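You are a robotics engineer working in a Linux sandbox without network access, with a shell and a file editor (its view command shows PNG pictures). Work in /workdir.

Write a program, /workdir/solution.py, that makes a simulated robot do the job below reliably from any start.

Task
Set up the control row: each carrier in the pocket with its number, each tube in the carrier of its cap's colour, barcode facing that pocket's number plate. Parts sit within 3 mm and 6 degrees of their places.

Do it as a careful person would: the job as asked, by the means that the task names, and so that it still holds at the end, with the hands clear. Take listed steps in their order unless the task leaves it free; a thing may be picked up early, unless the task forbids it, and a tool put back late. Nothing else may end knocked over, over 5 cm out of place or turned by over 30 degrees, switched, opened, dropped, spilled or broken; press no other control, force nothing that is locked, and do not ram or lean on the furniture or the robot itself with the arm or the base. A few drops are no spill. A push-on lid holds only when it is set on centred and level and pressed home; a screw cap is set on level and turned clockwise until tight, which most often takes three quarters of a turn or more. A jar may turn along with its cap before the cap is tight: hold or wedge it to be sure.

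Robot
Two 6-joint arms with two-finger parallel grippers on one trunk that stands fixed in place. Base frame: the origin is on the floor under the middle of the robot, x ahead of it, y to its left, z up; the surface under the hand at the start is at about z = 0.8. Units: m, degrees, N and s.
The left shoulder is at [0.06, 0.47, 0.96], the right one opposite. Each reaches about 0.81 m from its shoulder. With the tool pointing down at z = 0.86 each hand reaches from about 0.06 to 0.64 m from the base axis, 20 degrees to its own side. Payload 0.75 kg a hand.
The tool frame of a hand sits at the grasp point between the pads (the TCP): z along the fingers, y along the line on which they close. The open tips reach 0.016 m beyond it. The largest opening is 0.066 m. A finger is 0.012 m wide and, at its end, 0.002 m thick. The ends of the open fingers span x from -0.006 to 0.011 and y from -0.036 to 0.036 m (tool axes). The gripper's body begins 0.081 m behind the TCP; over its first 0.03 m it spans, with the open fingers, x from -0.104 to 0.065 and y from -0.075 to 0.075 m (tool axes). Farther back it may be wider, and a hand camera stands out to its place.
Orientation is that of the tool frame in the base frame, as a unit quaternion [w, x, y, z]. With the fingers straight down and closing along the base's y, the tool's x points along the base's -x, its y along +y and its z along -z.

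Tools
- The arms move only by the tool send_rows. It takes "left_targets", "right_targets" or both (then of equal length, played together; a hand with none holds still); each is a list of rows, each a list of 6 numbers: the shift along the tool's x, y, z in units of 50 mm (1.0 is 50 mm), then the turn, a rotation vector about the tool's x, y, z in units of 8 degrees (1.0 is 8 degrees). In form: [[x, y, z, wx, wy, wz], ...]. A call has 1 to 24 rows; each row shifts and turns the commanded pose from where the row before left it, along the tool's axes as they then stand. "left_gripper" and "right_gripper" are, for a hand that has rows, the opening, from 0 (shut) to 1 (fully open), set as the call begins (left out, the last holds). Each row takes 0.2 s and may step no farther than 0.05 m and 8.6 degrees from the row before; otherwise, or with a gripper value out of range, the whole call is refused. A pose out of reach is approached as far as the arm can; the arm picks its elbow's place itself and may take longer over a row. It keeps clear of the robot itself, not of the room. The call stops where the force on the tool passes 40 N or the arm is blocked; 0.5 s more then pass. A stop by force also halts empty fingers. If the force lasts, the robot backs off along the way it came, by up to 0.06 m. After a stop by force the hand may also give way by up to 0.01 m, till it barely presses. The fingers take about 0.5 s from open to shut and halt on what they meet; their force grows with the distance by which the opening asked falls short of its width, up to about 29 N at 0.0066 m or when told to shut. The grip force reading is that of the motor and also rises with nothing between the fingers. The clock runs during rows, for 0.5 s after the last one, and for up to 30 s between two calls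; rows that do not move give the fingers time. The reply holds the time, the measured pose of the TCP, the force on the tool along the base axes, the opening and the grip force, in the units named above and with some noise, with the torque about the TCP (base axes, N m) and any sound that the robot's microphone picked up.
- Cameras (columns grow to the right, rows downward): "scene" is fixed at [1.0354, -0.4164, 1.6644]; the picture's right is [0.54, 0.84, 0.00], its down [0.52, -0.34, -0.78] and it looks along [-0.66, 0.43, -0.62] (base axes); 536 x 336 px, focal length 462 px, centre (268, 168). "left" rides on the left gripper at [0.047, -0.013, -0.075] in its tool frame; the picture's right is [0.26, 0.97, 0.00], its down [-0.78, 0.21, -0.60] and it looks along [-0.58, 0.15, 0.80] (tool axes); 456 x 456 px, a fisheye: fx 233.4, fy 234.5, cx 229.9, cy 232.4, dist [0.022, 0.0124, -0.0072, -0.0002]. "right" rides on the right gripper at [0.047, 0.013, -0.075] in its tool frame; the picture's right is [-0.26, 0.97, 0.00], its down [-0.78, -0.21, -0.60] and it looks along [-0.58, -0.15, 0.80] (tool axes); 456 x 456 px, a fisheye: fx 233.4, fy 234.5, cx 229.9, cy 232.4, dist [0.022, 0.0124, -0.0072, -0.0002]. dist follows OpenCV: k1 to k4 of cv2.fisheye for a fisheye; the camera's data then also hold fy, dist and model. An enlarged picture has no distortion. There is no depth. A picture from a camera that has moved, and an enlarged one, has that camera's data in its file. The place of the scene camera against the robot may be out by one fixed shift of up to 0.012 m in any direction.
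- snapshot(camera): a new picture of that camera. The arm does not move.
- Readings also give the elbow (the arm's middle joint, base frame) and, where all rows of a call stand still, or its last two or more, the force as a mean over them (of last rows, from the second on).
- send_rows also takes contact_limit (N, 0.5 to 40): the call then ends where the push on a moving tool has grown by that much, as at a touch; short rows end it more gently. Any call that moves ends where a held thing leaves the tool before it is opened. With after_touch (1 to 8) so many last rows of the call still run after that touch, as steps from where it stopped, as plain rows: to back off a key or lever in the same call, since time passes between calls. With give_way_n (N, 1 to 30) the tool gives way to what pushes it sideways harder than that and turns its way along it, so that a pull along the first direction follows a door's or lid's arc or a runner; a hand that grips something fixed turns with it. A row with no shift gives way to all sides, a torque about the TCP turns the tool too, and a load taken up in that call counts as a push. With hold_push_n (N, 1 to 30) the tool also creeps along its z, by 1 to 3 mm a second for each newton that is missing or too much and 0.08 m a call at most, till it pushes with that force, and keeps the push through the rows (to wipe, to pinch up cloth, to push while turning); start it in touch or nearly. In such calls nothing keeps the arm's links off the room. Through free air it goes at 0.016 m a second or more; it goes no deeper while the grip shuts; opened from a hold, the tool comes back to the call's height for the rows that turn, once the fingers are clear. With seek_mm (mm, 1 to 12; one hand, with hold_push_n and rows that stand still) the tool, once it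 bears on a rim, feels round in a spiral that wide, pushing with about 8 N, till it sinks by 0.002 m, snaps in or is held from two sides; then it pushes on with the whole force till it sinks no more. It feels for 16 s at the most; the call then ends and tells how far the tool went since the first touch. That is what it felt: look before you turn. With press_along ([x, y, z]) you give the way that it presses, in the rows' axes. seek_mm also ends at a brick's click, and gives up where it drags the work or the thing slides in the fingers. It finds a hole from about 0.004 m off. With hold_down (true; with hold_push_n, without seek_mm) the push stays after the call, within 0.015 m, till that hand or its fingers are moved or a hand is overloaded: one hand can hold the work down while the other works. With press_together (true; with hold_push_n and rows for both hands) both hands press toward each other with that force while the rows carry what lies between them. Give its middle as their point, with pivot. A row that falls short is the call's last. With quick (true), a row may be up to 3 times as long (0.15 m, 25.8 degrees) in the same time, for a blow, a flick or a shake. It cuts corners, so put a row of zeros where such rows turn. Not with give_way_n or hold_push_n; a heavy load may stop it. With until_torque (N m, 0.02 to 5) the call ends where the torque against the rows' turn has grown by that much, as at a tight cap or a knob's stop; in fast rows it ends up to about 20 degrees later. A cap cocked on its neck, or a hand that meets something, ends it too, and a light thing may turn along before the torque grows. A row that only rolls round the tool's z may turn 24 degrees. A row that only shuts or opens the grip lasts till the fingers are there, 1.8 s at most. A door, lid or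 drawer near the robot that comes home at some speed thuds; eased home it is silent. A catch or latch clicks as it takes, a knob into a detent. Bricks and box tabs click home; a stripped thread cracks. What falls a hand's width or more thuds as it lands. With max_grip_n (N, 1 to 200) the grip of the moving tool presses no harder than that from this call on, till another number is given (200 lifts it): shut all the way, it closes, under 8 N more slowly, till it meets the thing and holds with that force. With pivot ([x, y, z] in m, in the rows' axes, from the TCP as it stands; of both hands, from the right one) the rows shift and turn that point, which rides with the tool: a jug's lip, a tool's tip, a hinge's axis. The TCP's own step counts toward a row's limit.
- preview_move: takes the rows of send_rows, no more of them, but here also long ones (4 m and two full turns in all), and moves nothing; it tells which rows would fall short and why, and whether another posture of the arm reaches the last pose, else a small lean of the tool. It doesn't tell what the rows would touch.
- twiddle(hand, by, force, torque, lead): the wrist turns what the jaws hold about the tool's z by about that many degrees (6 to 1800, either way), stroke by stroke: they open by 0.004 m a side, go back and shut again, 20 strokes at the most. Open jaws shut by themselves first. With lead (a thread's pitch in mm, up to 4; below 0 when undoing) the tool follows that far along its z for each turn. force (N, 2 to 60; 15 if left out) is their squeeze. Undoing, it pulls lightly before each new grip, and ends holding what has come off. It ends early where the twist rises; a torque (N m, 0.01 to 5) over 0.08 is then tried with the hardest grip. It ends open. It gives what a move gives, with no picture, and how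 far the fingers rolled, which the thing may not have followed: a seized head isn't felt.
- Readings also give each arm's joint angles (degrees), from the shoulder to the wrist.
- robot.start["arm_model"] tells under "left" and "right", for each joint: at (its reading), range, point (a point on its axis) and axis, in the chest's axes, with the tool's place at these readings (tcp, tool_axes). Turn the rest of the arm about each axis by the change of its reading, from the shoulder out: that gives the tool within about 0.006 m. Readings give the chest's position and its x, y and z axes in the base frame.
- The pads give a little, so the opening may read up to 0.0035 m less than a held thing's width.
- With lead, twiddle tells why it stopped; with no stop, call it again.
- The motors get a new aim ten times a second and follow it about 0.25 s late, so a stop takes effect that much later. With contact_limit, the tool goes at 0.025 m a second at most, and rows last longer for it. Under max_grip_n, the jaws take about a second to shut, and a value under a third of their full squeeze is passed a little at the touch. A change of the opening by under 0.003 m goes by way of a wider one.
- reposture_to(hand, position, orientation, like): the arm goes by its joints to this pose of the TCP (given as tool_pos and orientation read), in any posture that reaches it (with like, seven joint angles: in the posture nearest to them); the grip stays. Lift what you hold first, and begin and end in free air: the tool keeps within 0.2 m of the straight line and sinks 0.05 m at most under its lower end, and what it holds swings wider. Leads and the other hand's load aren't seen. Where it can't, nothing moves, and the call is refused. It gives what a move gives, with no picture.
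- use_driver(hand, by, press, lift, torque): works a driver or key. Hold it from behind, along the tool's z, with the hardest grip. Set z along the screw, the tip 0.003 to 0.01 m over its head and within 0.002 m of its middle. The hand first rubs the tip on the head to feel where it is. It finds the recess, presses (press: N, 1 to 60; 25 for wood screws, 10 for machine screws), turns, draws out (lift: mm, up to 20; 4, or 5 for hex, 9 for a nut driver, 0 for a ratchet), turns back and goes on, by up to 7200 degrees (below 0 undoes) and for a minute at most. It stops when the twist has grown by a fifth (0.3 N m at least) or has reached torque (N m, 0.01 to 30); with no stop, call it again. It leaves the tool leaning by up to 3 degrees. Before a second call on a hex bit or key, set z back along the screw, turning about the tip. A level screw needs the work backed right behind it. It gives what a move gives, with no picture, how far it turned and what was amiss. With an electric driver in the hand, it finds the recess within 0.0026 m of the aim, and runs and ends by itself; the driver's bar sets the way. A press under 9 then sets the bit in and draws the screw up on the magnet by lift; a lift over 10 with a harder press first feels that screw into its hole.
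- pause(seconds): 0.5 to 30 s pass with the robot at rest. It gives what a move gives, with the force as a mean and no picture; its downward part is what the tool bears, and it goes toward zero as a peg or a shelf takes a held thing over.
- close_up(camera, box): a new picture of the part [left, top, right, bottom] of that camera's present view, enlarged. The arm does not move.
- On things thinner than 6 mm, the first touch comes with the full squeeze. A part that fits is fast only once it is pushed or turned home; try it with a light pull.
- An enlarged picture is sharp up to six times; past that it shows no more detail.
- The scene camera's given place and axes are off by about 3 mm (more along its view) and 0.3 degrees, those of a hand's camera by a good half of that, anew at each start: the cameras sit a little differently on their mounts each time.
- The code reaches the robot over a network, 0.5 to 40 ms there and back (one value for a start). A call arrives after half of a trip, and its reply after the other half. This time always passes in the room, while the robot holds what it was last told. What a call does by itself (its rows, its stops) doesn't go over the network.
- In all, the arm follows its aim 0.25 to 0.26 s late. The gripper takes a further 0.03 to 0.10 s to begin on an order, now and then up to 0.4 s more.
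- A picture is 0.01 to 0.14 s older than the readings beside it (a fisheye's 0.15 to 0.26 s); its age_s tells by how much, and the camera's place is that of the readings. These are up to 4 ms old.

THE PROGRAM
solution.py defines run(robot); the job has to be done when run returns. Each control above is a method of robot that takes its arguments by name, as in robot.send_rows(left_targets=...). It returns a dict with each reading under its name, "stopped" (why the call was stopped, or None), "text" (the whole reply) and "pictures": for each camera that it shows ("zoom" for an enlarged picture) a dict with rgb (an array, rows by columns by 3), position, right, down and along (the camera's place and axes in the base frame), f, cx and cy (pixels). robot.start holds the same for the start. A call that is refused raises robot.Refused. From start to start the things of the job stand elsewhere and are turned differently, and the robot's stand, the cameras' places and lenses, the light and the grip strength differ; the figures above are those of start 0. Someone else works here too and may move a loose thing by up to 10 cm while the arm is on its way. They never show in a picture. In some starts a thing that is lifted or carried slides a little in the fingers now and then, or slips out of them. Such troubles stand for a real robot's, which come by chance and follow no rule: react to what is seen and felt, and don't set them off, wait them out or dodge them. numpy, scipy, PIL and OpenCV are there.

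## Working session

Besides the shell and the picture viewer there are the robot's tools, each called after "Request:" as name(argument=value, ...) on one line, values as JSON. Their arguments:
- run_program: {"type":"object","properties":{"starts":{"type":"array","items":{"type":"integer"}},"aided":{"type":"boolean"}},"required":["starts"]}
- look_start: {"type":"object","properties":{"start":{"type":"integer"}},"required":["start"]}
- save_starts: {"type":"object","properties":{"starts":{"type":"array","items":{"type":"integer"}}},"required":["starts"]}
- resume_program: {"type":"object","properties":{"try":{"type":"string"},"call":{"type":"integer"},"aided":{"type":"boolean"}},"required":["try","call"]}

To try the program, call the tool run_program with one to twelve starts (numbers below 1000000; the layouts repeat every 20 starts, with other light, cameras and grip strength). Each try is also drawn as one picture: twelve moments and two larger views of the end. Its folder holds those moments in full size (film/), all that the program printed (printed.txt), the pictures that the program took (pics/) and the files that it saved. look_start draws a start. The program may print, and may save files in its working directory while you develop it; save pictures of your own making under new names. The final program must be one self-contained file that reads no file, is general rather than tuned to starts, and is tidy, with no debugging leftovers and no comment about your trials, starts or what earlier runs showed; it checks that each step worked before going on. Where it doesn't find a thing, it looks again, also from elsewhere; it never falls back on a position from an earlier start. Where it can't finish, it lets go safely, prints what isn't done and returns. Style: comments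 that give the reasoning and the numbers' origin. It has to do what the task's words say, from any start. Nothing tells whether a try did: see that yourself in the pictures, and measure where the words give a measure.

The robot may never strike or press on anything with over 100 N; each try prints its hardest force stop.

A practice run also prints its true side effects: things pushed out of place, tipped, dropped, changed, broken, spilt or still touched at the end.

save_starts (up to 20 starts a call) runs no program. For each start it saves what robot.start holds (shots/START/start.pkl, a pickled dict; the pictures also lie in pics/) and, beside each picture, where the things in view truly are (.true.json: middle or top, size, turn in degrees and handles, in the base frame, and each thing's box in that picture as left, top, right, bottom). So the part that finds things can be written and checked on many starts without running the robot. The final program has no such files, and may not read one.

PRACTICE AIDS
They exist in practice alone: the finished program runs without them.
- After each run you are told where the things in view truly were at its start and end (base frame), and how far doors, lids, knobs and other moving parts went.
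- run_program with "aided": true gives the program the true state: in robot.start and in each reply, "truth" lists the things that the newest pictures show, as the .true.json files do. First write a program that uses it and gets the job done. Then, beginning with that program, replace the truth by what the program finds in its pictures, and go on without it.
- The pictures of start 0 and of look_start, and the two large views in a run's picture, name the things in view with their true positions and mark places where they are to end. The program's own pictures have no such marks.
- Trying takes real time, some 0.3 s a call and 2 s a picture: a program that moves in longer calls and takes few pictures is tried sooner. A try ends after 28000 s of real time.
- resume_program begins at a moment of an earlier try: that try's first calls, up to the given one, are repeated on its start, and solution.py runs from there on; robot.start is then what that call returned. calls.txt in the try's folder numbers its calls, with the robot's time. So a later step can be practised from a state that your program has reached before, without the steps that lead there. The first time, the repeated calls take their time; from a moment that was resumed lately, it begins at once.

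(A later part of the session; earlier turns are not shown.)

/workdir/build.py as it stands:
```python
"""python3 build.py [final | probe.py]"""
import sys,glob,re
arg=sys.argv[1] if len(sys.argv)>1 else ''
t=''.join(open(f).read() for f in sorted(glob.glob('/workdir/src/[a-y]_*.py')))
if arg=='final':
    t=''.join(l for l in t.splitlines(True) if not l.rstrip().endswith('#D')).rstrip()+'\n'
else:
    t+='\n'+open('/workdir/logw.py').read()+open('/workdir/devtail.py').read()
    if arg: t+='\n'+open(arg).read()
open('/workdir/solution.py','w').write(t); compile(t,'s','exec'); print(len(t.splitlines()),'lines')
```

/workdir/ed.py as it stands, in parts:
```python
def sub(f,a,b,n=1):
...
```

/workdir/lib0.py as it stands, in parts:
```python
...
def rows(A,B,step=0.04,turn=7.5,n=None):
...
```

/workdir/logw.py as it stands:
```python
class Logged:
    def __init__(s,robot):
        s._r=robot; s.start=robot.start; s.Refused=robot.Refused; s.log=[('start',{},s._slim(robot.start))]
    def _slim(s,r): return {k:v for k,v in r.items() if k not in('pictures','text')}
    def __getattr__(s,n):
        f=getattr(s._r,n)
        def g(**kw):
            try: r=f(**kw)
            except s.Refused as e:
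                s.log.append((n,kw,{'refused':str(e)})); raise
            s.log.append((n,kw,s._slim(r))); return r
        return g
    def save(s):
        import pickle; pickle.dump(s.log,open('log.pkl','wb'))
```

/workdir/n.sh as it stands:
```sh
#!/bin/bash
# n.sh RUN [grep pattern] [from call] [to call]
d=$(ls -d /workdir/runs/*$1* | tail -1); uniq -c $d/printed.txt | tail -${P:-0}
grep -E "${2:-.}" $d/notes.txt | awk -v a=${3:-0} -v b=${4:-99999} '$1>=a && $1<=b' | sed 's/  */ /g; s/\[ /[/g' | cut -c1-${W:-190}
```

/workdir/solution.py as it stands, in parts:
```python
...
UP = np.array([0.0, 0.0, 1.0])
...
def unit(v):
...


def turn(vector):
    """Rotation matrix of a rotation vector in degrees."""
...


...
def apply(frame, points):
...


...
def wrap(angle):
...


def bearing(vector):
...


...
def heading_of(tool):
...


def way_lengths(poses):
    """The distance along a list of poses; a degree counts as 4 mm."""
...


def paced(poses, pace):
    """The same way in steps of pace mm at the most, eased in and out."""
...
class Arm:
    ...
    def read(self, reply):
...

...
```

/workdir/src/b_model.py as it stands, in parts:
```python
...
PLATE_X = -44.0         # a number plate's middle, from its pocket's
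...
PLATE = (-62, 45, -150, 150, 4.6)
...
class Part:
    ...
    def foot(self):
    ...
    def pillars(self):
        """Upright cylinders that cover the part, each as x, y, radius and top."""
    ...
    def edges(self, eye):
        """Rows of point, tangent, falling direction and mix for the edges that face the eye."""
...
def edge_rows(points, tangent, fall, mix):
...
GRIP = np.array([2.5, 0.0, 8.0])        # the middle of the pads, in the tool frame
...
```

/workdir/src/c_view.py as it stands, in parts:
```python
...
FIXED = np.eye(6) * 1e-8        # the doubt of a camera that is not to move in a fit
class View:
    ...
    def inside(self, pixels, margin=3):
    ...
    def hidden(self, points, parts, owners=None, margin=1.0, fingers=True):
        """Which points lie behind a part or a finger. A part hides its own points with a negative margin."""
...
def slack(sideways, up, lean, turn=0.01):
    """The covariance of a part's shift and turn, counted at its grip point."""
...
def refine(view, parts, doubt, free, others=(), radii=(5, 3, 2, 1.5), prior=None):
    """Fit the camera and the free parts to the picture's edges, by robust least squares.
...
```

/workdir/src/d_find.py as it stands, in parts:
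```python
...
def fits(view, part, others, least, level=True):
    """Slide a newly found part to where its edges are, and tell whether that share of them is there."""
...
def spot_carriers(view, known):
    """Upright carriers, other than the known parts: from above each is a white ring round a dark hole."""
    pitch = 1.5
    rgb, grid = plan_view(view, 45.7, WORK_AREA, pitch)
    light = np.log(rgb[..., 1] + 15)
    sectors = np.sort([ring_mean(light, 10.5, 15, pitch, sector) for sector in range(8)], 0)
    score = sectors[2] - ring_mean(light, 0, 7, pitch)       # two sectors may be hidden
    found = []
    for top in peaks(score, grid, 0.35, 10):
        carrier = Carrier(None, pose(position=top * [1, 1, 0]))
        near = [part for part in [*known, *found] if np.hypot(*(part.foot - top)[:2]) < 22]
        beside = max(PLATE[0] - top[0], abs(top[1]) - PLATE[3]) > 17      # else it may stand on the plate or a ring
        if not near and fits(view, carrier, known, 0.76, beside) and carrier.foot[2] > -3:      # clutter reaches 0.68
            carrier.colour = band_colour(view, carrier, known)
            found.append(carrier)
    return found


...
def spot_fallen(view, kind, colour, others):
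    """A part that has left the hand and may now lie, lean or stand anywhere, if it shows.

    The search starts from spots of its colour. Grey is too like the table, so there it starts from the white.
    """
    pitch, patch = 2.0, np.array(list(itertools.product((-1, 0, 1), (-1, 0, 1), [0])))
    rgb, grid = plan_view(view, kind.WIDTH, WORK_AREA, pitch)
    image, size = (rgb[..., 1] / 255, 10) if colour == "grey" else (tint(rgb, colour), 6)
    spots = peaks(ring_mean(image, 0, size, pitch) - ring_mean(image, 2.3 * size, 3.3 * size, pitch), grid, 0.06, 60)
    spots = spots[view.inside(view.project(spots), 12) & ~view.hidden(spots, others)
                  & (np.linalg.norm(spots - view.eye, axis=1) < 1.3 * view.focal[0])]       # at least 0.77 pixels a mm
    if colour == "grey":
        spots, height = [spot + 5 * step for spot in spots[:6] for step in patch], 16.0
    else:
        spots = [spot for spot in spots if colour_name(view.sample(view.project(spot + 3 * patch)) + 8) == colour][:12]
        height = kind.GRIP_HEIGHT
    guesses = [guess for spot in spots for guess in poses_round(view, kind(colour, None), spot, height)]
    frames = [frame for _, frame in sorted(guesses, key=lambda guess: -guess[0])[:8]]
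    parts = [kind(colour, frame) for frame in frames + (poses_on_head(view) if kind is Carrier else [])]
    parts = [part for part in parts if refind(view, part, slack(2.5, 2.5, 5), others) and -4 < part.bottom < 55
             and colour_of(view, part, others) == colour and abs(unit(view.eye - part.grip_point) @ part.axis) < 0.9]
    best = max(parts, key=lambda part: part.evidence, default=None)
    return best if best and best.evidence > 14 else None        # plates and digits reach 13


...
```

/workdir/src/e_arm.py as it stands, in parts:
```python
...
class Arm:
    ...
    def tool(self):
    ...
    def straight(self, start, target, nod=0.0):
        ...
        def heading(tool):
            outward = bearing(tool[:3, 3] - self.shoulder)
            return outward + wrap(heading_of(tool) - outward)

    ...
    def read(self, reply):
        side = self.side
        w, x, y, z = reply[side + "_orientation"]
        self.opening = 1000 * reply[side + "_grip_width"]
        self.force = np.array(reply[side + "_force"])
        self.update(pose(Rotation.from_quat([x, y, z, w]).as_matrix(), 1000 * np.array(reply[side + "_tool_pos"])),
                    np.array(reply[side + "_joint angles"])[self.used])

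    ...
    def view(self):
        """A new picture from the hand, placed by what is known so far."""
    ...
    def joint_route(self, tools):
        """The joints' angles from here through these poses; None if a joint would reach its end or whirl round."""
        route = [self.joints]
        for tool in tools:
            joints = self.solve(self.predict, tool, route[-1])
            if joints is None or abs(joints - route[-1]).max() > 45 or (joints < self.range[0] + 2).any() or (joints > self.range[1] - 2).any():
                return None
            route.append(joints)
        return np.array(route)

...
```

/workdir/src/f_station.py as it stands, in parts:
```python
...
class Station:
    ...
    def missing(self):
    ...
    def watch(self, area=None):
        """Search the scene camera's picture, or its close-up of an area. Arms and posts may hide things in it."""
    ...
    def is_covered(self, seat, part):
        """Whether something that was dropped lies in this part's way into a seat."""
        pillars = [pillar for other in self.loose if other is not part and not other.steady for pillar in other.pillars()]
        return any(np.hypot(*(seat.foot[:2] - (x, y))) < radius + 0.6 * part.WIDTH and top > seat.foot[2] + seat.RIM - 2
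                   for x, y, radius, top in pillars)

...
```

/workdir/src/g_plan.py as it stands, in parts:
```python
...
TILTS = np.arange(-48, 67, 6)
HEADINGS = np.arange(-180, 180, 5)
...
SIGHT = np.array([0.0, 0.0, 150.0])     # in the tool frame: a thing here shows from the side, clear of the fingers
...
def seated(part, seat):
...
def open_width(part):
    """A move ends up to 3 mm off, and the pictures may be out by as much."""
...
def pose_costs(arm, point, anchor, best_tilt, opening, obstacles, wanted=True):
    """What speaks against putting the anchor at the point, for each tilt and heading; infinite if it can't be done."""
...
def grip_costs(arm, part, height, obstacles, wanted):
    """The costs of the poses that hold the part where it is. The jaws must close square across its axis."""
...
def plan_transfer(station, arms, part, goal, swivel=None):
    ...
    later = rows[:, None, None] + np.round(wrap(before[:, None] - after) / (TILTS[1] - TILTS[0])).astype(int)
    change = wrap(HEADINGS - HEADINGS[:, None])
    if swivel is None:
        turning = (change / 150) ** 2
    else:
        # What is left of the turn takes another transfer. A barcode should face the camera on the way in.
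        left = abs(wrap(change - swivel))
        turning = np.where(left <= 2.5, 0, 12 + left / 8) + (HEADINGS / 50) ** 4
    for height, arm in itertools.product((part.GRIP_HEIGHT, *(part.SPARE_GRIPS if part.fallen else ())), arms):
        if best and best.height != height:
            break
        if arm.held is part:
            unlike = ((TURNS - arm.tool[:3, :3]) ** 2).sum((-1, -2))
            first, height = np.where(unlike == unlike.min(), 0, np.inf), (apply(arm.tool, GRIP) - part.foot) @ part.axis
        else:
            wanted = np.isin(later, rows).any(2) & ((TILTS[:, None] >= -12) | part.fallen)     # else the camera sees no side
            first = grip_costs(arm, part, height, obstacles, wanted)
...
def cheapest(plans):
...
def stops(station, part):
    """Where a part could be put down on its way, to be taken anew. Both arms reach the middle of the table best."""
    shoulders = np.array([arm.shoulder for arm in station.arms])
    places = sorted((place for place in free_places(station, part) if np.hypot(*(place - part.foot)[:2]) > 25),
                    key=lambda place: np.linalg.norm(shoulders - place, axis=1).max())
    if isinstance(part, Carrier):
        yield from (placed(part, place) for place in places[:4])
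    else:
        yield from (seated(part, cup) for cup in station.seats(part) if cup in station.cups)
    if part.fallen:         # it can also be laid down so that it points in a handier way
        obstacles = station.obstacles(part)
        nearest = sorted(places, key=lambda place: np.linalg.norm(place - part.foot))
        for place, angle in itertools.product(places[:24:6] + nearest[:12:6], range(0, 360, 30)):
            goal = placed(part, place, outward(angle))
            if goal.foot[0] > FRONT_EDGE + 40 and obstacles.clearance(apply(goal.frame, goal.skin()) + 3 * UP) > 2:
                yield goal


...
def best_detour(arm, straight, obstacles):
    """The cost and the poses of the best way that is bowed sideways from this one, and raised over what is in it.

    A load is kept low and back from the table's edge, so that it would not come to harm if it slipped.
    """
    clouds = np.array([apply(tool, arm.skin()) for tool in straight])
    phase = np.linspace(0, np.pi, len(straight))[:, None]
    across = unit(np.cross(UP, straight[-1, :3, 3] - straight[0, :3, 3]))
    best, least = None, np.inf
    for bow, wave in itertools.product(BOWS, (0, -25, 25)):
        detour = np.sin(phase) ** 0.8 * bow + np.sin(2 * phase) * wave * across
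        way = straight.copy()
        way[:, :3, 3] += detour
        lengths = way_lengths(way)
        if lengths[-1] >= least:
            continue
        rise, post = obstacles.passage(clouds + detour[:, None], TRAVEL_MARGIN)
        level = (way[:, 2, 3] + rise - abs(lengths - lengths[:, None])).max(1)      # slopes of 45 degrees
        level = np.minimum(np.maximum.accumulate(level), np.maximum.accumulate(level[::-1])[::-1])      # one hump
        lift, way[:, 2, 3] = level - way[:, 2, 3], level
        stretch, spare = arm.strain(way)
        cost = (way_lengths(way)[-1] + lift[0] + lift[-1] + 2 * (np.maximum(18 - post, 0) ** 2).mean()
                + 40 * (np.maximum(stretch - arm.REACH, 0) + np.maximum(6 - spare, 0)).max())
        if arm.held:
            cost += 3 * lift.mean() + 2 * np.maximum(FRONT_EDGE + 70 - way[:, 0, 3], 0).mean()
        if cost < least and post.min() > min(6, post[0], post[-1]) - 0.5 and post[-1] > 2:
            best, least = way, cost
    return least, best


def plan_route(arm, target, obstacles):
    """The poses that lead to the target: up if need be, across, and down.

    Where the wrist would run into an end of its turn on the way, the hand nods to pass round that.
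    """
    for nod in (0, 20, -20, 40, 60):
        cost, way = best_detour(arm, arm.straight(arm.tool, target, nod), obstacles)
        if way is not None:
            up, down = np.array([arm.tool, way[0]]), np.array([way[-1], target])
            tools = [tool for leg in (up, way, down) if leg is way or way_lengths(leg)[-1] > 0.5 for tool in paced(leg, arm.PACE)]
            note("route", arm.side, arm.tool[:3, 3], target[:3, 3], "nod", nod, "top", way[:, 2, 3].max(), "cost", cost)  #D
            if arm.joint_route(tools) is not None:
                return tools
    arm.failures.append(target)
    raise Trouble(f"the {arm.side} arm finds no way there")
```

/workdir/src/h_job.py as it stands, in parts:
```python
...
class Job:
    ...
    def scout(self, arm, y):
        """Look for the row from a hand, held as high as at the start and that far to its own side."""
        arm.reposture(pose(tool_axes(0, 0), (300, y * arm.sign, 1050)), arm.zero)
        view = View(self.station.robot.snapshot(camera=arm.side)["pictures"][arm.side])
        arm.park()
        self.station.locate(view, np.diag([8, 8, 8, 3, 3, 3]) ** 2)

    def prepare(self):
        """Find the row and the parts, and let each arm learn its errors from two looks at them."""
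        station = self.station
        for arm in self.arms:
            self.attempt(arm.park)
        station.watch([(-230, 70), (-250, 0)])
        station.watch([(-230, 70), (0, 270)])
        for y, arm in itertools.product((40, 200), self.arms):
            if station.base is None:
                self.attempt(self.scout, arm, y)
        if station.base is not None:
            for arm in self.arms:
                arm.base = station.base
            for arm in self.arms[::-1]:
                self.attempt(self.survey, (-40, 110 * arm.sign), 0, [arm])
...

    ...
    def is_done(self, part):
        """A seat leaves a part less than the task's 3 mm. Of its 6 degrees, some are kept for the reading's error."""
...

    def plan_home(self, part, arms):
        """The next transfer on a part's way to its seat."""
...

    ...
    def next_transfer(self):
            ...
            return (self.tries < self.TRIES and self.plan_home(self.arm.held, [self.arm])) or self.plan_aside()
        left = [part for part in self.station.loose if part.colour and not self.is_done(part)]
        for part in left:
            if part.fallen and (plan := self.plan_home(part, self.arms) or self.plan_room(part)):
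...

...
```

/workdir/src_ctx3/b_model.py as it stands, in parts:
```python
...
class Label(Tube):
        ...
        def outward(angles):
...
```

```bash
cd /workdir; python3 t_s1.py "[('029_start1023',131),('029_start1024',138),('029_start1032',74)]" | cut -c1-130; W=170 ./n.sh 029_start1023 "PLAN|TROUBLE|PLACED|DOWN|HOLD|SHUT|truth" 132 235 | cut -c1-150
```

```text
029_start1023 131 117 PLAN blue carrier right blue pocket [  3.0 -58.0   4.3] [0.00 0.00 1.00] cost 1.78 h 35.00 tilt 24 110 65
   126 send_row rows 2 tcp [-93. -17.  45.] w 45.9 None  part [-97. -11.  23.] tilt 0
   128 send_row rows 3 tcp [-94. -18.  54.] w 31.7 None  part [-98. -12.  32.] tilt 0
   130 send_row rows 11 tcp [-43. -65.  66.] w 18.5 stopped in row 9 (  part [-46. -39.  23.] tilt 95
   131 repostur rows 0 tcp [-48. -69.  66.] w 1.5 None  part [-46. -38.  23.] tilt 95
029_start1024 138 121 PLAN green carrier left green pocket [0.0 0.0 4.3] [0.00 0.00 1.00] cost 6.43 h 35.00 tilt 36 -70 -65
   133 send_row rows 2 tcp [-104.  185.   43.] w 45.2 None  part [-104.  181.   23.] tilt 0
   134 send_row rows 3 tcp [-104.  184.   44.] w 32.0 None  part [-103.  181.   23.] tilt 0
   135 send_row rows 3 tcp [-103.  184.   56.] w 32.0 None  part [-102.  182.   35.] tilt 1
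   137 send_row rows 12 tcp [-16.   4.  56.] w 12.1 stopped in row 12   part [-60.  58.  28.] tilt 0
029_start1032 74 61 PLAN blue carrier left blue pocket [  3.0 -58.0   4.3] [0.00 0.00 1.00] cost 2.78 h 35.00 tilt 30 -70 -50
   69 send_row rows 2 tcp [-69. 119.  48.] w 46.0 None  part [-74. 112.  23.] tilt 0
   70 send_row rows 3 tcp [-68. 119.  48.] w 31.6 None  part [-73. 112.  23.] tilt 0
   71 send_row rows 4 tcp [-68. 118.  67.] w 31.6 None  part [-72. 112.  42.] tilt 1
   73 send_row rows 10 tcp [-12. -22.  60.] w 14.2 stopped in row 9 (  part [-57.  59.  28.] tilt 0
138 truth blue carrier at [-45.6 -37.7 23.0] est-true [-0.14 -0.34 1.30] tilt 95 est 95.00 yaw 93.00 label 3.00 est 92.79
138 PLAN blue carrier right None [-135.3 22.5 18.4] [0.87 0.50 0.00] cost 24.63 h 35.00 tilt 18 0 30
141 truth blue carrier at [-45.6 -37.7 23.0] est-true [1.28 -0.05 -0.77] tilt 95 est 94.73 yaw 93.00 label 3.00 est 92.17
143 truth blue carrier at [-45.6 -37.7 23.0] est-true [1.43 -0.13 -1.04] tilt 95 est 94.54 yaw 93.00 label 3.00 est 91.43
145 truth blue carrier at [-45.6 -37.7 23.0] est-true [1.65 -0.17 -0.87] tilt 95 est 94.70 yaw 93.00 label 3.00 est 91.65
147 SHUT blue carrier 31.50 [-0.16 -0.06 1.43 0.42 0.54 -0.10]
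149 HOLD blue carrier 31.50 [0.02 -0.17 -1.20] [56.8 -5.1 -5.7] 0.58
149 truth blue carrier at [-47.6 -37.7 54.0] est-true [1.25 -0.76 -1.11] tilt 96 est 95.74 yaw 94.00 label 4.00 est 93.71
151 HOLD blue carrier 31.50 [-0.66 -0.16 -0.53] [49.6 28.7 -0.2] 0.57
151 truth blue carrier at [-118.6 35.3 38.0] est-true [1.65 0.12 -1.35] tilt 91 est 90.19 yaw 122.00 label 32.00 est 120.39
153 HOLD blue carrier 31.50 [-0.60 -0.20 -0.73] [49.4 29.0 0.9] 0.51
153 truth blue carrier at [-117.6 33.3 26.0] est-true [1.66 0.32 -0.66] tilt 90 est 89.14 yaw 121.00 label 31.00 est 119.08
156 HOLD blue carrier 31.50 [-0.61 -0.07 -1.28] [49.3 29.1 2.2] 0.54
156 truth blue carrier at [-117.6 33.3 19.0] est-true [1.49 0.70 -0.30] tilt 90 est 87.80 yaw 120.00 label 30.00 est 117.05
156 DOWN -0.72
159 PLACED blue carrier None [-26.6 -22.1 18.7] 94.22 0.64 0.00
159 truth blue carrier at [-112.6 29.3 18.0] est-true [0.71 0.28 -0.98] tilt 95 est 94.22 yaw 125.00 label 35.00 est 126.78
159 PLAN blue carrier left blue pocket [3.0 -58.0 4.3] [0.00 0.00 1.00] cost 17.77 h 35.00 tilt -30 30 -10
164 truth blue carrier at [-112.6 29.3 18.0] est-true [-0.00 -0.30 -1.75] tilt 95 est 95.32 yaw 125.00 label 35.00 est 127.17
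167 truth blue carrier at [-112.6 29.3 18.0] est-true [0.13 -0.18 -1.31] tilt 95 est 94.66 yaw 125.00 label 35.00 est 126.32
169 truth blue carrier at [-112.6 29.3 18.0] est-true [0.32 -0.24 -0.84] tilt 95 est 94.74 yaw 125.00 label 35.00 est 126.41
176 SHUT blue carrier 32.00 [0.87 -1.71 -0.96 -0.20 -0.51 0.31]
178 HOLD blue carrier 32.00 [-1.0 -0.4 3.5] [48.5 30.1 -4.7] 0.55
178 truth blue carrier at [-115.6 31.3 25.0] est-true [0.60 -0.33 -0.34] tilt 95 est 94.74 yaw 125.00 label 35.00 est 126.79
180 HOLD blue carrier 32.00 [-0.05 0.35 1.97] [2.1 -0.6 57.3] 0.68
180 truth blue carrier at [5.4 -55.7 50.0] est-true [-2.5 -0.2 -0.3] tilt 1 est 2.18 yaw 44.00 label -46.00 est 35.13
182 HOLD blue carrier 32.00 [-0.10 0.55 1.96] [-0.3 -0.5 57.3] 0.69
182 truth blue carrier at [4.4 -58.7 43.0] est-true [-2.1 0.5 -0.8] tilt 2 est 0.57 yaw 41.00 label -49.00 est 32.09
199 HOLD blue carrier 32.00 [-0.3 0.6 2.2] [-0.5 1.6 57.3] 0.71
199 truth blue carrier at [9.4 -60.7 42.0] est-true [-2.1 -0.0 -0.6] tilt 2 est 1.72 yaw 40.00 label -50.00 est 31.19
199 DOWN 14.06
217 HOLD blue carrier 31.80 [0.03 0.26 1.06] [-4.2 1.6 57.1] 0.56
217 truth blue carrier at [8.4 -62.7 42.0] est-true [-3.3 0.1 -0.5] tilt 6 est 4.48 yaw 42.00 label -48.00 est 31.78
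217 DOWN 14.23
232 HOLD blue carrier 32.20 [0.03 0.26 1.06] [0.7 0.7 57.3] 0.25
232 truth blue carrier at [9.4 -58.7 37.0] est-true [-3.4 0.2 -9.6] tilt 25 est 1.00 yaw 48.00 label -42.00 est 30.41
232 DOWN 0.10
235 PLACED blue carrier None [2.7 -0.8 0.1] 1.00 0.10 0.00
235 truth blue carrier at [-10.6 -55.7 29.0] est-true [16.6 -2.8 -1.6] tilt 72 est 1.00 yaw 65.00 label -25.00 est 30.41
```

```bash
cd /workdir; python3 st.py 022 026 027 | cut -c1-170; W=150 ./n.sh 029_start1023 "PLAN|TROUBLE|PLACED|forget|add" 235 330; grep -hE "PLAN .*carrier .* pocket .*tilt -" runs/02[2679]*/notes.txt | wc -l
```

```text
(('carrier', 'seat'), 1) 66
(('carrier', 'seat'), 3) 2
(('carrier', 'table'), 1) 16
(('tube', 'seat'), 1) 74
(('tube', 'table'), 1) 1
(None, 1) 4
(None, 2) 2
022_start18 94 ('carrier', 'seat')  30 60 45 [15.72, 15.55, 13.84, 13.7, 11.58, 10.48, 9.98, 9.3, 7.85, 7.38]
022_start18 106 ('carrier', 'seat')  30 60 45 [13.6, 12.89, 12.49, 10.2, 9.31, 9.66, 7.76, 7.95, 7.6]
027_start18 96 ('carrier', 'seat')  30 60 45 [16.7, 16.2, 13.81, 12.82, 12.87, 12.84, 10.48, 10.63, 9.69]
027_start18 109 ('carrier', 'seat')  30 60 45 [13.53, 12.41, 11.77, 9.74, 9.31, 7.84, 8.08, 7.67, 7.56]
235 forget blue carrier
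235 PLACED blue carrier None [2.7 -0.8 0.1] 1.00 0.10 0.00
237 add blue carrier [11.8 -61.9 20.0] 72.35 118 0.77
237 PLAN blue carrier right blue pocket [3.0 -58.0 4.3] [0.00 0.00 1.00] cost 13.92 h 35.00 tilt -24 165 15
255 forget green tube
268 PLACED blue carrier blue pocket [0.30 -0.01 0.00] 0.00 0.95 0.00
270 add green tube [-150.8 -53.5 5.0] 0.00 31 1.00
270 PLAN blue tube right blue carrier [3.3 -58.0 22.3] [0.00 0.00 1.00] cost 4.21 h 73.00 tilt 30 10 10
274 PLAN blue tube right blue carrier [3.3 -58.0 22.3] [0.00 0.00 1.00] cost 2.75 h 73.00 tilt 30 -10 55
308 PLACED blue tube blue carrier [-0.87 0.35 0.00] 0.16 0.92 0.17
308 PLAN green tube left green carrier [1.0 -0.6 22.4] [0.00 0.00 1.00] cost 5.46 h 73.00 tilt 30 -30 -30
313 PLAN green tube left green carrier [1.0 -0.6 22.4] [0.00 0.00 1.00] cost 0.59 h 73.00 tilt 30 -25 -35
10
```

```bash
cd /workdir; cat > e1.py <<'EOF'
from ed import *
sub('g_plan.py','''    for height, arm in itertools.product((part.GRIP_HEIGHT, *(part.SPARE_GRIPS if part.fallen else ())), arms):''',
'''    if part.fallen and isinstance(goal.seat, Pocket):
        turning += 12       # the hand would end nearly flat, and from there its camera misjudges the pocket's distance
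    for height, arm in itertools.product((part.GRIP_HEIGHT, *(part.SPARE_GRIPS if part.fallen else ())), arms):''')
EOF
python3 e1.py; export OMP_NUM_THREADS=1; timeout 500 python3 t_p5.py; python3 build.py final; awk 'length>120' solution.py | wc -l; awk 'length>120 {print FILENAME":"FNR": "length}' src/*.py | grep -v xx | wc -l; python3 -m pyflakes solution.py 2>&1 | head -3
```

```text
10 red carrier (-103.6, -53.7) 36s *rlay(49,h35,t-48,-55,90) *lstand(22,h35,t-36,90,-25) *lhome(4,h35,t30,-55,-45)
0 green carrier (-110, 40) 41s *llay(44,h35,t48,-30,30) *lstand(19,h35,t-36,-150,-85) *lhome(3,h35,t24,-65,-65)
3 blue carrier (-160, 100) 33s *llay(42,h35,t-42,-110,-90) *lstand(17,h35,t-36,-90,-85) *rhome(3,h35,t18,55,60)
7 grey carrier (-100, -230) 36s *rlay(44,h35,t-36,45,90) *rstand(20,h35,t-30,95,40) *rhome(2,h35,t18,55,45)
12 yellow carrier (-90, 180) 41s *llay(41,h35,t-42,-5,0) *lstand(17,h35,t-36,0,-35) *lhome(2,h35,t12,-65,-60)
18 red carrier (-40, 29) 33s *llay(45,h35,t48,-5,30) *lstand(19,h35,t-36,-150,-85) *lhome(3,h35,t24,-60,-45)
5 red carrier (-190, 0) 42s *llay(43,h35,t48,-90,30) *lstand(18,h35,t-36,-150,-85) *lhome(2,h35,t12,-60,-50)
9 grey carrier (-20, -200) 21s *rlay(46,h35,t42,-15,-90) *rstand(24,h35,t-24,90,45) *rhome(4,h35,t30,55,40)
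2007 lines
31
39
python3.13: No module named pyflakes
```

```bash
cd /workdir; awk 'length>120 && !/#D$/ {print FILENAME":"FNR": "$0}' src/*.py | sed 's/^src\///'; python3 - <<'EOF'
import ast,re,collections
t=open('/workdir/solution.py').read(); tree=ast.parse(t)
names=[n.name for n in ast.walk(tree) if isinstance(n,(ast.FunctionDef,ast.ClassDef))]
names+=[x.id if isinstance(x,ast.Name) else x.attr for n in ast.walk(tree) if isinstance(n,ast.Assign) for tg in n.targets for x in ast.walk(tg) if isinstance(x,(ast.Name,ast.Attribute))]
print([n for n in set(names) if len(re.findall(r'\b'+n+r'\b',t))<2])
for f in ast.walk(tree):
    if isinstance(f,ast.FunctionDef):
        st={x.id for x in ast.walk(f) if isinstance(x,ast.Name) and isinstance(x.ctx,ast.Store)}|{a.arg for a in f.args.args}
        ld={x.id for x in ast.walk(f) if isinstance(x,ast.Name) and isinstance(x.ctx,ast.Load)}
        if st-ld-{'_','self'}: print(f.name,st-ld-{'_','self'})
EOF
```

```text
b_model.py:158:         corners = np.array([[PLATE_X + 13.85 * x, 21.85 * y, 4.6] for x, y in ((1, 1), (-1, 1), (-1, -1), (1, -1), (1, 1))])
b_model.py:272:     return np.array([[x, side * (opening / 2 + y), z] for z, x0, x1, y0, y1 in FINGER for x in (x0, x1) for y in (y0, y1)])
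b_model.py:287:         points += [np.linspace(a, b, 9 if k == 0 else 3).reshape(-1, 3) for k, (a, b) in enumerate(zip(sections, sections[1:]))]
b_model.py:304:                 rows.append(edge_rows(tip[corner] + np.linspace(0.04, 0.75, 14)[:, None] * along, unit(along), fall, "dark"))
b_model.py:305:             rows.append(edge_rows(tip[0] + np.linspace(0.2, 0.8, 6)[:, None] * (tip[2] - tip[0]), [1, 0, 0], UP, "dark"))
c_view.py:78:                 a, b = np.sort(np.clip([(low - grow - start[:, 2]) / rise, (high + grow - start[:, 2]) / rise], 0, 1), 0)
c_view.py:79:                 reach = np.linalg.norm(start[:, :2] + ray[:, :2] * np.array([a, b, np.clip(nearest, a, b)])[..., None], axis=2)
d_find.py:77:     points = apply(part.frame, radius * outward(facing + np.linspace(-60, 60, 25)) + heights[:, None, None] * UP).reshape(-1, 3)
d_find.py:89:     if 15 * slant * view.focal[0] / distance < 4.5 or min(len(band), len(white)) < 50:      # the band's height in pixels
d_find.py:105:     refine(view, [part], FIXED, {part: slack(4, 0.01, 0.01) if level else slack(4, 5, 3)}, others=others, radii=(6, 3, 1.5))
d_label.py:13:     shows = (view.inside(pixels) & ~view.hidden(points, [tube, *others], np.zeros(len(points)))).reshape(len(heights), -1)
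e_arm.py:82:         """For an array of TCP poses: the wrist's distance from the shoulder, and the least turn that a joint has left."""
e_arm.py:96:         """Poses on the straight way, tilted back by nod in its middle. The hand turns round the front, as its roll ends behind."""
e_arm.py:104:         rotations = turn(shares * swing * UP) @ turn(shares * rest) @ start[:3, :3] @ turn(np.sin(np.pi * shares) * [0, nod, 0])
e_arm.py:156:         self.cover = self.cover * np.outer(fade, fade) + np.diag((1 - fade ** 2) * np.r_[np.zeros(12), self.LOCAL_DOUBT ** 2])
e_arm.py:187:                 reply = self.robot.send_rows(**{self.side + "_targets": np.array(rows[first:first + 24]).tolist()}, **options)
e_arm.py:217:             if joints is None or abs(joints - route[-1]).max() > 45 or (joints < self.range[0] + 2).any() or (joints > self.range[1] - 2).any():
f_station.py:30:         seats = self.pockets if isinstance(part, Carrier) else self.cups + [c for c in self.loose if isinstance(c, Carrier)]
f_station.py:36:         part.seat = next((seat for seat in self.seats(part) if upright and np.linalg.norm(part.foot - seat.floor) < 3.5), None)
f_station.py:183:         pillars = [pillar for other in self.loose if other is not part and not other.steady for pillar in other.pillars()]
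g_plan.py:69:     costs = np.array([pose_costs(arm, point, SIGHT, 18, arm.opening, obstacles, (TILTS[:, None] >= 0) & (HEADINGS % 10 == 0))
g_plan.py:80:     return pose_costs(arm, point, GRIP, best_tilt, open_width(part), obstacles, wanted & (skew < 1.3)) + part.fallen * skew ** 2
g_plan.py:106:             wanted = np.isin(later, rows).any(2) & ((TILTS[:, None] >= -12) | part.fallen)     # else the camera sees no side
g_plan.py:197:             tools = [tool for leg in (up, way, down) if leg is way or way_lengths(leg)[-1] > 0.5 for tool in paced(leg, arm.PACE)]
h_job.py:270:         places = sorted(itertools.product((-185, -90, 5), range(-560, 250, 115)), key=lambda place: np.hypot(*(near[-1] - place)))
h_job.py:293:         return isinstance(part, Carrier) or (part.read and abs(part.swivel) < 3 and np.hypot(part.swivel, part.lean) < 5)
h_job.py:319:             goals = [seated(part, seat) for seat in sorted(seats, key=lambda seat: np.linalg.norm(seat.floor - part.foot))]
h_job.py:333:         free = [other for other in station.loose if other.steady and all(tube.seat is not other for tube in station.loose)]
h_job.py:351:             if plan := cheapest(self.plan_home(part, self.arms) for part in left if isinstance(part, kind) and not part.fallen):
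h_job.py:362:                 for part in [part for part in unseen if view and part.shows and np.hypot(*(part.foot - place)[:2]) < 75]:
h_job.py:400:         left = [*self.station.missing(), *(part for part in self.station.loose if part.colour and not self.is_done(part))]
['__str__', 'force']
plan_route {'cost'}
local_edges {'eye'}
```

```bash
cd /workdir; cat > e1.py <<'EOF'
from ed import *
sub('b_model.py','''        corners = np.array([[PLATE_X + 13.85 * x, 21.85 * y, 4.6] for x, y in ((1, 1), (-1, 1), (-1, -1), (1, -1), (1, 1))])
''','''        signs = np.array([(1, 1, 0), (-1, 1, 0), (-1, -1, 0), (1, -1, 0), (1, 1, 0)])
        corners = signs * [13.85, 21.85, 0] + [PLATE_X, 0, PLATE[4]]
''')
sub('b_model.py','''    return np.array([[x, side * (opening / 2 + y), z] for z, x0, x1, y0, y1 in FINGER for x in (x0, x1) for y in (y0, y1)])
''','''    return np.array([[x, side * (opening / 2 + y), z]
                     for z, x0, x1, y0, y1 in FINGER for x in (x0, x1) for y in (y0, y1)])
''')
sub('b_model.py','''        points += [np.linspace(a, b, 9 if k == 0 else 3).reshape(-1, 3) for k, (a, b) in enumerate(zip(sections, sections[1:]))]
''','''        points += [np.linspace(a, b, count).reshape(-1, 3) for a, b, count in zip(sections, sections[1:], (9, 3, 3, 3))]
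''')
sub('b_model.py','''                rows.append(edge_rows(tip[corner] + np.linspace(0.04, 0.75, 14)[:, None] * along, unit(along), fall, "dark"))
            rows.append(edge_rows(tip[0] + np.linspace(0.2, 0.8, 6)[:, None] * (tip[2] - tip[0]), [1, 0, 0], UP, "dark"))
''','''                points = tip[corner] + np.linspace(0.04, 0.75, 14)[:, None] * along
                rows.append(edge_rows(points, unit(along), fall, "dark"))
            end = tip[0] + np.linspace(0.2, 0.8, 6)[:, None] * (tip[2] - tip[0])
            rows.append(edge_rows(end, [1, 0, 0], UP, "dark"))
''')
sub('c_view.py','''                a, b = np.sort(np.clip([(low - grow - start[:, 2]) / rise, (high + grow - start[:, 2]) / rise], 0, 1), 0)
                reach = np.linalg.norm(start[:, :2] + ray[:, :2] * np.array([a, b, np.clip(nearest, a, b)])[..., None], axis=2)
''','''                # The ray is at this solid's height from a to b: how far from the axis is it there, and at its nearest?
                levels = [(height - start[:, 2]) / rise for height in (low - grow, high + grow)]
                a, b = np.sort(np.clip(levels, 0, 1), 0)
                shares = np.array([a, b, np.clip(nearest, a, b)])[..., None]
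                reach = np.linalg.norm(start[:, :2] + ray[:, :2] * shares, axis=2)
''')
sub('d_find.py','''    points = apply(part.frame, radius * outward(facing + np.linspace(-60, 60, 25)) + heights[:, None, None] * UP).reshape(-1, 3)
''','''    arc = radius * outward(facing + np.linspace(-60, 60, 25))
    points = apply(part.frame, arc + heights[:, None, None] * UP).reshape(-1, 3)
''')
sub('d_find.py','''    if 15 * slant * view.focal[0] / distance < 4.5 or min(len(band), len(white)) < 50:      # the band's height in pixels
''','''    pixels = 15 * slant * view.focal[0] / distance      # the band's height in the picture
    if pixels < 4.5 or min(len(band), len(white)) < 50:
''')
sub('d_find.py','''    refine(view, [part], FIXED, {part: slack(4, 0.01, 0.01) if level else slack(4, 5, 3)}, others=others, radii=(6, 3, 1.5))
''','''    refine(view, [part], FIXED, {part: slack(4, 0.01, 0.01) if level else slack(4, 5, 3)}, others, radii=(6, 3, 1.5))
''')
sub('d_find.py','''        if not near and fits(view, carrier, known, 0.76, beside) and carrier.foot[2] > -3:      # clutter reaches 0.68
''','''        # Rings and digits can mimic two thirds of a carrier's edges.
        if not near and fits(view, carrier, known, 0.76, beside) and carrier.foot[2] > -3:
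''')
sub('d_find.py','''else None        # plates and digits reach 13''','''else None        # more than plates and digits can mimic''')
sub('d_label.py','''    shows = (view.inside(pixels) & ~view.hidden(points, [tube, *others], np.zeros(len(points)))).reshape(len(heights), -1)
''','''    hidden = view.hidden(points, [tube, *others], np.zeros(len(points)))
    shows = (view.inside(pixels) & ~hidden).reshape(len(heights), -1)
''')
sub('e_arm.py','''"""For an array of TCP poses: the wrist's distance from the shoulder, and the least turn that a joint has left."""''','''"""For an array of TCP poses: the wrist's distance from the shoulder, and the least turn left to a joint."""''')
sub('e_arm.py','''"""Poses on the straight way, tilted back by nod in its middle. The hand turns round the front, as its roll ends behind."""''','''"""Poses on the straight way, tilted back by nod in its middle.

        The hand turns round the front, since its roll ends behind.
        """''')
sub('e_arm.py','''            outward = bearing(tool[:3, 3] - self.shoulder)
            return outward + wrap(heading_of(tool) - outward)''','''            front = bearing(tool[:3, 3] - self.shoulder)
            return front + wrap(heading_of(tool) - front)''')
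sub('e_arm.py','''        rotations = turn(shares * swing * UP) @ turn(shares * rest) @ start[:3, :3] @ turn(np.sin(np.pi * shares) * [0, nod, 0])
''','''        nods = turn(np.sin(np.pi * shares) * [0, nod, 0])
        rotations = turn(shares * swing * UP) @ turn(shares * rest) @ start[:3, :3] @ nods
''')
sub('e_arm.py','''        self.cover = self.cover * np.outer(fade, fade) + np.diag((1 - fade ** 2) * np.r_[np.zeros(12), self.LOCAL_DOUBT ** 2])
''','''        self.cover = self.cover * np.outer(fade, fade)
        self.cover[12:, 12:] += np.diag((1 - keep ** 2) * self.LOCAL_DOUBT ** 2)
''')
sub('e_arm.py','''                reply = self.robot.send_rows(**{self.side + "_targets": np.array(rows[first:first + 24]).tolist()}, **options)
''','''                targets = np.array(rows[first:first + 24]).tolist()
                reply = self.robot.send_rows(**{self.side + "_targets": targets}, **options)
''')
sub('e_arm.py','''        route = [self.joints]
''','''        route, (low, high) = [self.joints], self.range
''')
sub('e_arm.py','''            if joints is None or abs(joints - route[-1]).max() > 45 or (joints < self.range[0] + 2).any() or (joints > self.range[1] - 2).any():
''','''            if joints is None or abs(joints - route[-1]).max() > 45 or min(*(joints - low), *(high - joints)) < 2:
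''')
sub('e_arm.py','''        self.force = np.array(reply[side + "_force"])
''','''        self.force = np.array(reply[side + "_force"])  #D
''')
sub('f_station.py','''        seats = self.pockets if isinstance(part, Carrier) else self.cups + [c for c in self.loose if isinstance(c, Carrier)]
''','''        carriers = [other for other in self.loose if isinstance(other, Carrier)]
        seats = self.pockets if isinstance(part, Carrier) else self.cups + carriers
''')
sub('f_station.py','''        part.seat = next((seat for seat in self.seats(part) if upright and np.linalg.norm(part.foot - seat.floor) < 3.5), None)
''','''        seats = [seat for seat in self.seats(part) if np.linalg.norm(part.foot - seat.floor) < 3.5]
        part.seat = seats[0] if upright and seats else None
''')
sub('f_station.py','''        pillars = [pillar for other in self.loose if other is not part and not other.steady for pillar in other.pillars()]
''','''        dropped = [other for other in self.loose if other is not part and not other.steady]
''')
sub('f_station.py','''                   for x, y, radius, top in pillars)''','''                   for other in dropped for x, y, radius, top in other.pillars())''')
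sub('g_plan.py','''    costs = np.array([pose_costs(arm, point, SIGHT, 18, arm.opening, obstacles, (TILTS[:, None] >= 0) & (HEADINGS % 10 == 0))
''','''    wanted = (TILTS[:, None] >= 0) & (HEADINGS % 10 == 0)
    costs = np.array([pose_costs(arm, point, SIGHT, 18, arm.opening, obstacles, wanted)
''')
sub('g_plan.py','''    return pose_costs(arm, point, GRIP, best_tilt, open_width(part), obstacles, wanted & (skew < 1.3)) + part.fallen * skew ** 2
''','''    costs = pose_costs(arm, point, GRIP, best_tilt, open_width(part), obstacles, wanted & (skew < 1.3))
    return costs + part.fallen * skew ** 2
''')
sub('g_plan.py','''            wanted = np.isin(later, rows).any(2) & ((TILTS[:, None] >= -12) | part.fallen)     # else the camera sees no side
            first = grip_costs(arm, part, height, obstacles, wanted)
''','''            side_shows = (TILTS[:, None] >= -12) | part.fallen      # to the camera
            first = grip_costs(arm, part, height, obstacles, np.isin(later, rows).any(2) & side_shows)
''')
sub('g_plan.py','''            tools = [tool for leg in (up, way, down) if leg is way or way_lengths(leg)[-1] > 0.5 for tool in paced(leg, arm.PACE)]
''','''            legs = [leg for leg in (up, way, down) if leg is way or way_lengths(leg)[-1] > 0.5]
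            tools = [tool for leg in legs for tool in paced(leg, arm.PACE)]
''')
sub('g_plan.py','"""The cost and the poses of the best way that is bowed sideways from this one, and raised over what is in it.','"""The poses of the best way that is bowed sideways from this one, and raised over what is in it.')
sub('g_plan.py','    return least, best\n','    return best\n')
sub('g_plan.py','cost, way = best_detour(','way = best_detour(')
sub('g_plan.py',', "cost", cost)  #D',')  #D')
sub('h_job.py','''        places = sorted(itertools.product((-185, -90, 5), range(-560, 250, 115)), key=lambda place: np.hypot(*(near[-1] - place)))
''','''        grid = itertools.product((-185, -90, 5), range(-560, 250, 115))     # the work area, a close view at a time
        places = sorted(grid, key=lambda place: np.hypot(*(near[-1] - place)))
''')
sub('h_job.py','''        return isinstance(part, Carrier) or (part.read and abs(part.swivel) < 3 and np.hypot(part.swivel, part.lean) < 5)
''','''        if isinstance(part, Carrier):
            return True
        return part.read and abs(part.swivel) < 3 and np.hypot(part.swivel, part.lean) < 5
''')
sub('h_job.py','''            goals = [seated(part, seat) for seat in sorted(seats, key=lambda seat: np.linalg.norm(seat.floor - part.foot))]
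''','''            seats.sort(key=lambda seat: np.linalg.norm(seat.floor - part.foot))
            goals = [seated(part, seat) for seat in seats]
''')
sub('h_job.py','''        free = [other for other in station.loose if other.steady and all(tube.seat is not other for tube in station.loose)]
''','''        loaded = [other.seat for other in station.loose]
        free = [other for other in station.loose if other.steady and other not in loaded]
''')
sub('h_job.py','''            if plan := cheapest(self.plan_home(part, self.arms) for part in left if isinstance(part, kind) and not part.fallen):
''','''            standing = [part for part in left if isinstance(part, kind) and not part.fallen]
            if plan := cheapest(self.plan_home(part, self.arms) for part in standing):
''')
sub('h_job.py','''                for part in [part for part in unseen if view and part.shows and np.hypot(*(part.foot - place)[:2]) < 75]:
''','''                seen = [part for part in unseen if view and part.shows and np.hypot(*(part.foot - place)[:2]) < 75]
                for part in seen:
''')
sub('h_job.py','''        left = [*self.station.missing(), *(part for part in self.station.loose if part.colour and not self.is_done(part))]
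''','''        left = self.station.missing() + self.unfinished()
''')
sub('h_job.py','''        left = [part for part in self.station.loose if part.colour and not self.is_done(part)]
        for part in left:''','''        left = self.unfinished()
        for part in left:''')
sub('h_job.py','''    def plan_home(self, part, arms):''','''    def unfinished(self):
        return [part for part in self.station.loose if part.colour and not self.is_done(part)]

    def plan_home(self, part, arms):''')
sub('h_job.py','held as high as at the start and that far to its own side','held 250 mm over the table and that far to its own side')
sub('h_job.py','''        station.watch([(-230, 70), (-250, 0)])
''','''        station.watch([(-230, 70), (-250, 0)])      # the table in front of the row, in two close-ups
''')
EOF
python3 e1.py && python3 build.py final; awk 'length>120 {print FNR": "$0}' solution.py; grep -n -i "start\b\|trial\|run \|runs\|debug\|note(\|keep(\|check(" solution.py | grep "#\|\"\"\"\|note(\|keep(\|check(" | head; export OMP_NUM_THREADS=1; python3 t_plan.py 3 10 | cut -c1-220
```

```text
2038 lines
530:                depth = start @ planes[:, :3].T + planes[:, 3] - 1.5        # the camera's mount is known to 1.5 mm
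3 16s redCl(2,12) yelCl(0,12) greCl(1,24) greCr(2,12) bluCr(1,18) greTr(3,30) bluTr(3,30) yelTr(4,42) redTl(7,42) LEFT []
10 31s greCr(3,18) greCr(1,24) redCr(5,42) bluCl*(7,12) bluCr(2,18) yelCr(8,42) greTr(1,24) yelTr(2,36) bluTr(2,24) redTr(5,42) LEFT []
```

```bash
cd /workdir && cp solution.py /tmp/sol_before.py && python3 build.py final && cmp solution.py /tmp/sol_before.py; wc -l solution.py; python3 -m pyflakes solution.py 2>&1 | head; ls
```

```text
2038 lines
2038 solution.py
python3.13: No module named pyflakes
build.py
bundle.py
devtail.py
dv.py
dv2.py
e1.py
ed.py
lib0.py
logw.py
mont.py
moves.py
n.sh
p1.py
p10.py
p11.py
p2.py
p3.py
p4.py
p5.py
p6.py
p7.py
p8.py
p9.py
pics
runs
shots
solution.py
src
src_ctx2
src_ctx3
src_ctx4
src_ctx5
src_ctx6
st.py
start0
survey.py
t_e1.py
t_f1.py
t_f2.py
t_f3.py
t_f4.py
t_f5.py
t_f6.py
t_h1.py
t_p2.py
t_p3.py
t_p4.py
t_p5.py
t_p6.py
t_plan.py
t_r1.py
t_s1.py
t_strain.py
t_u1.py
t_u2.py
t_u3.py
t_u4.py
t_views.py
t_z.py
t_z2.py
t_z3.py
t_z4.py
t_z5.py
t_z6.py
t_z7.py
v
```

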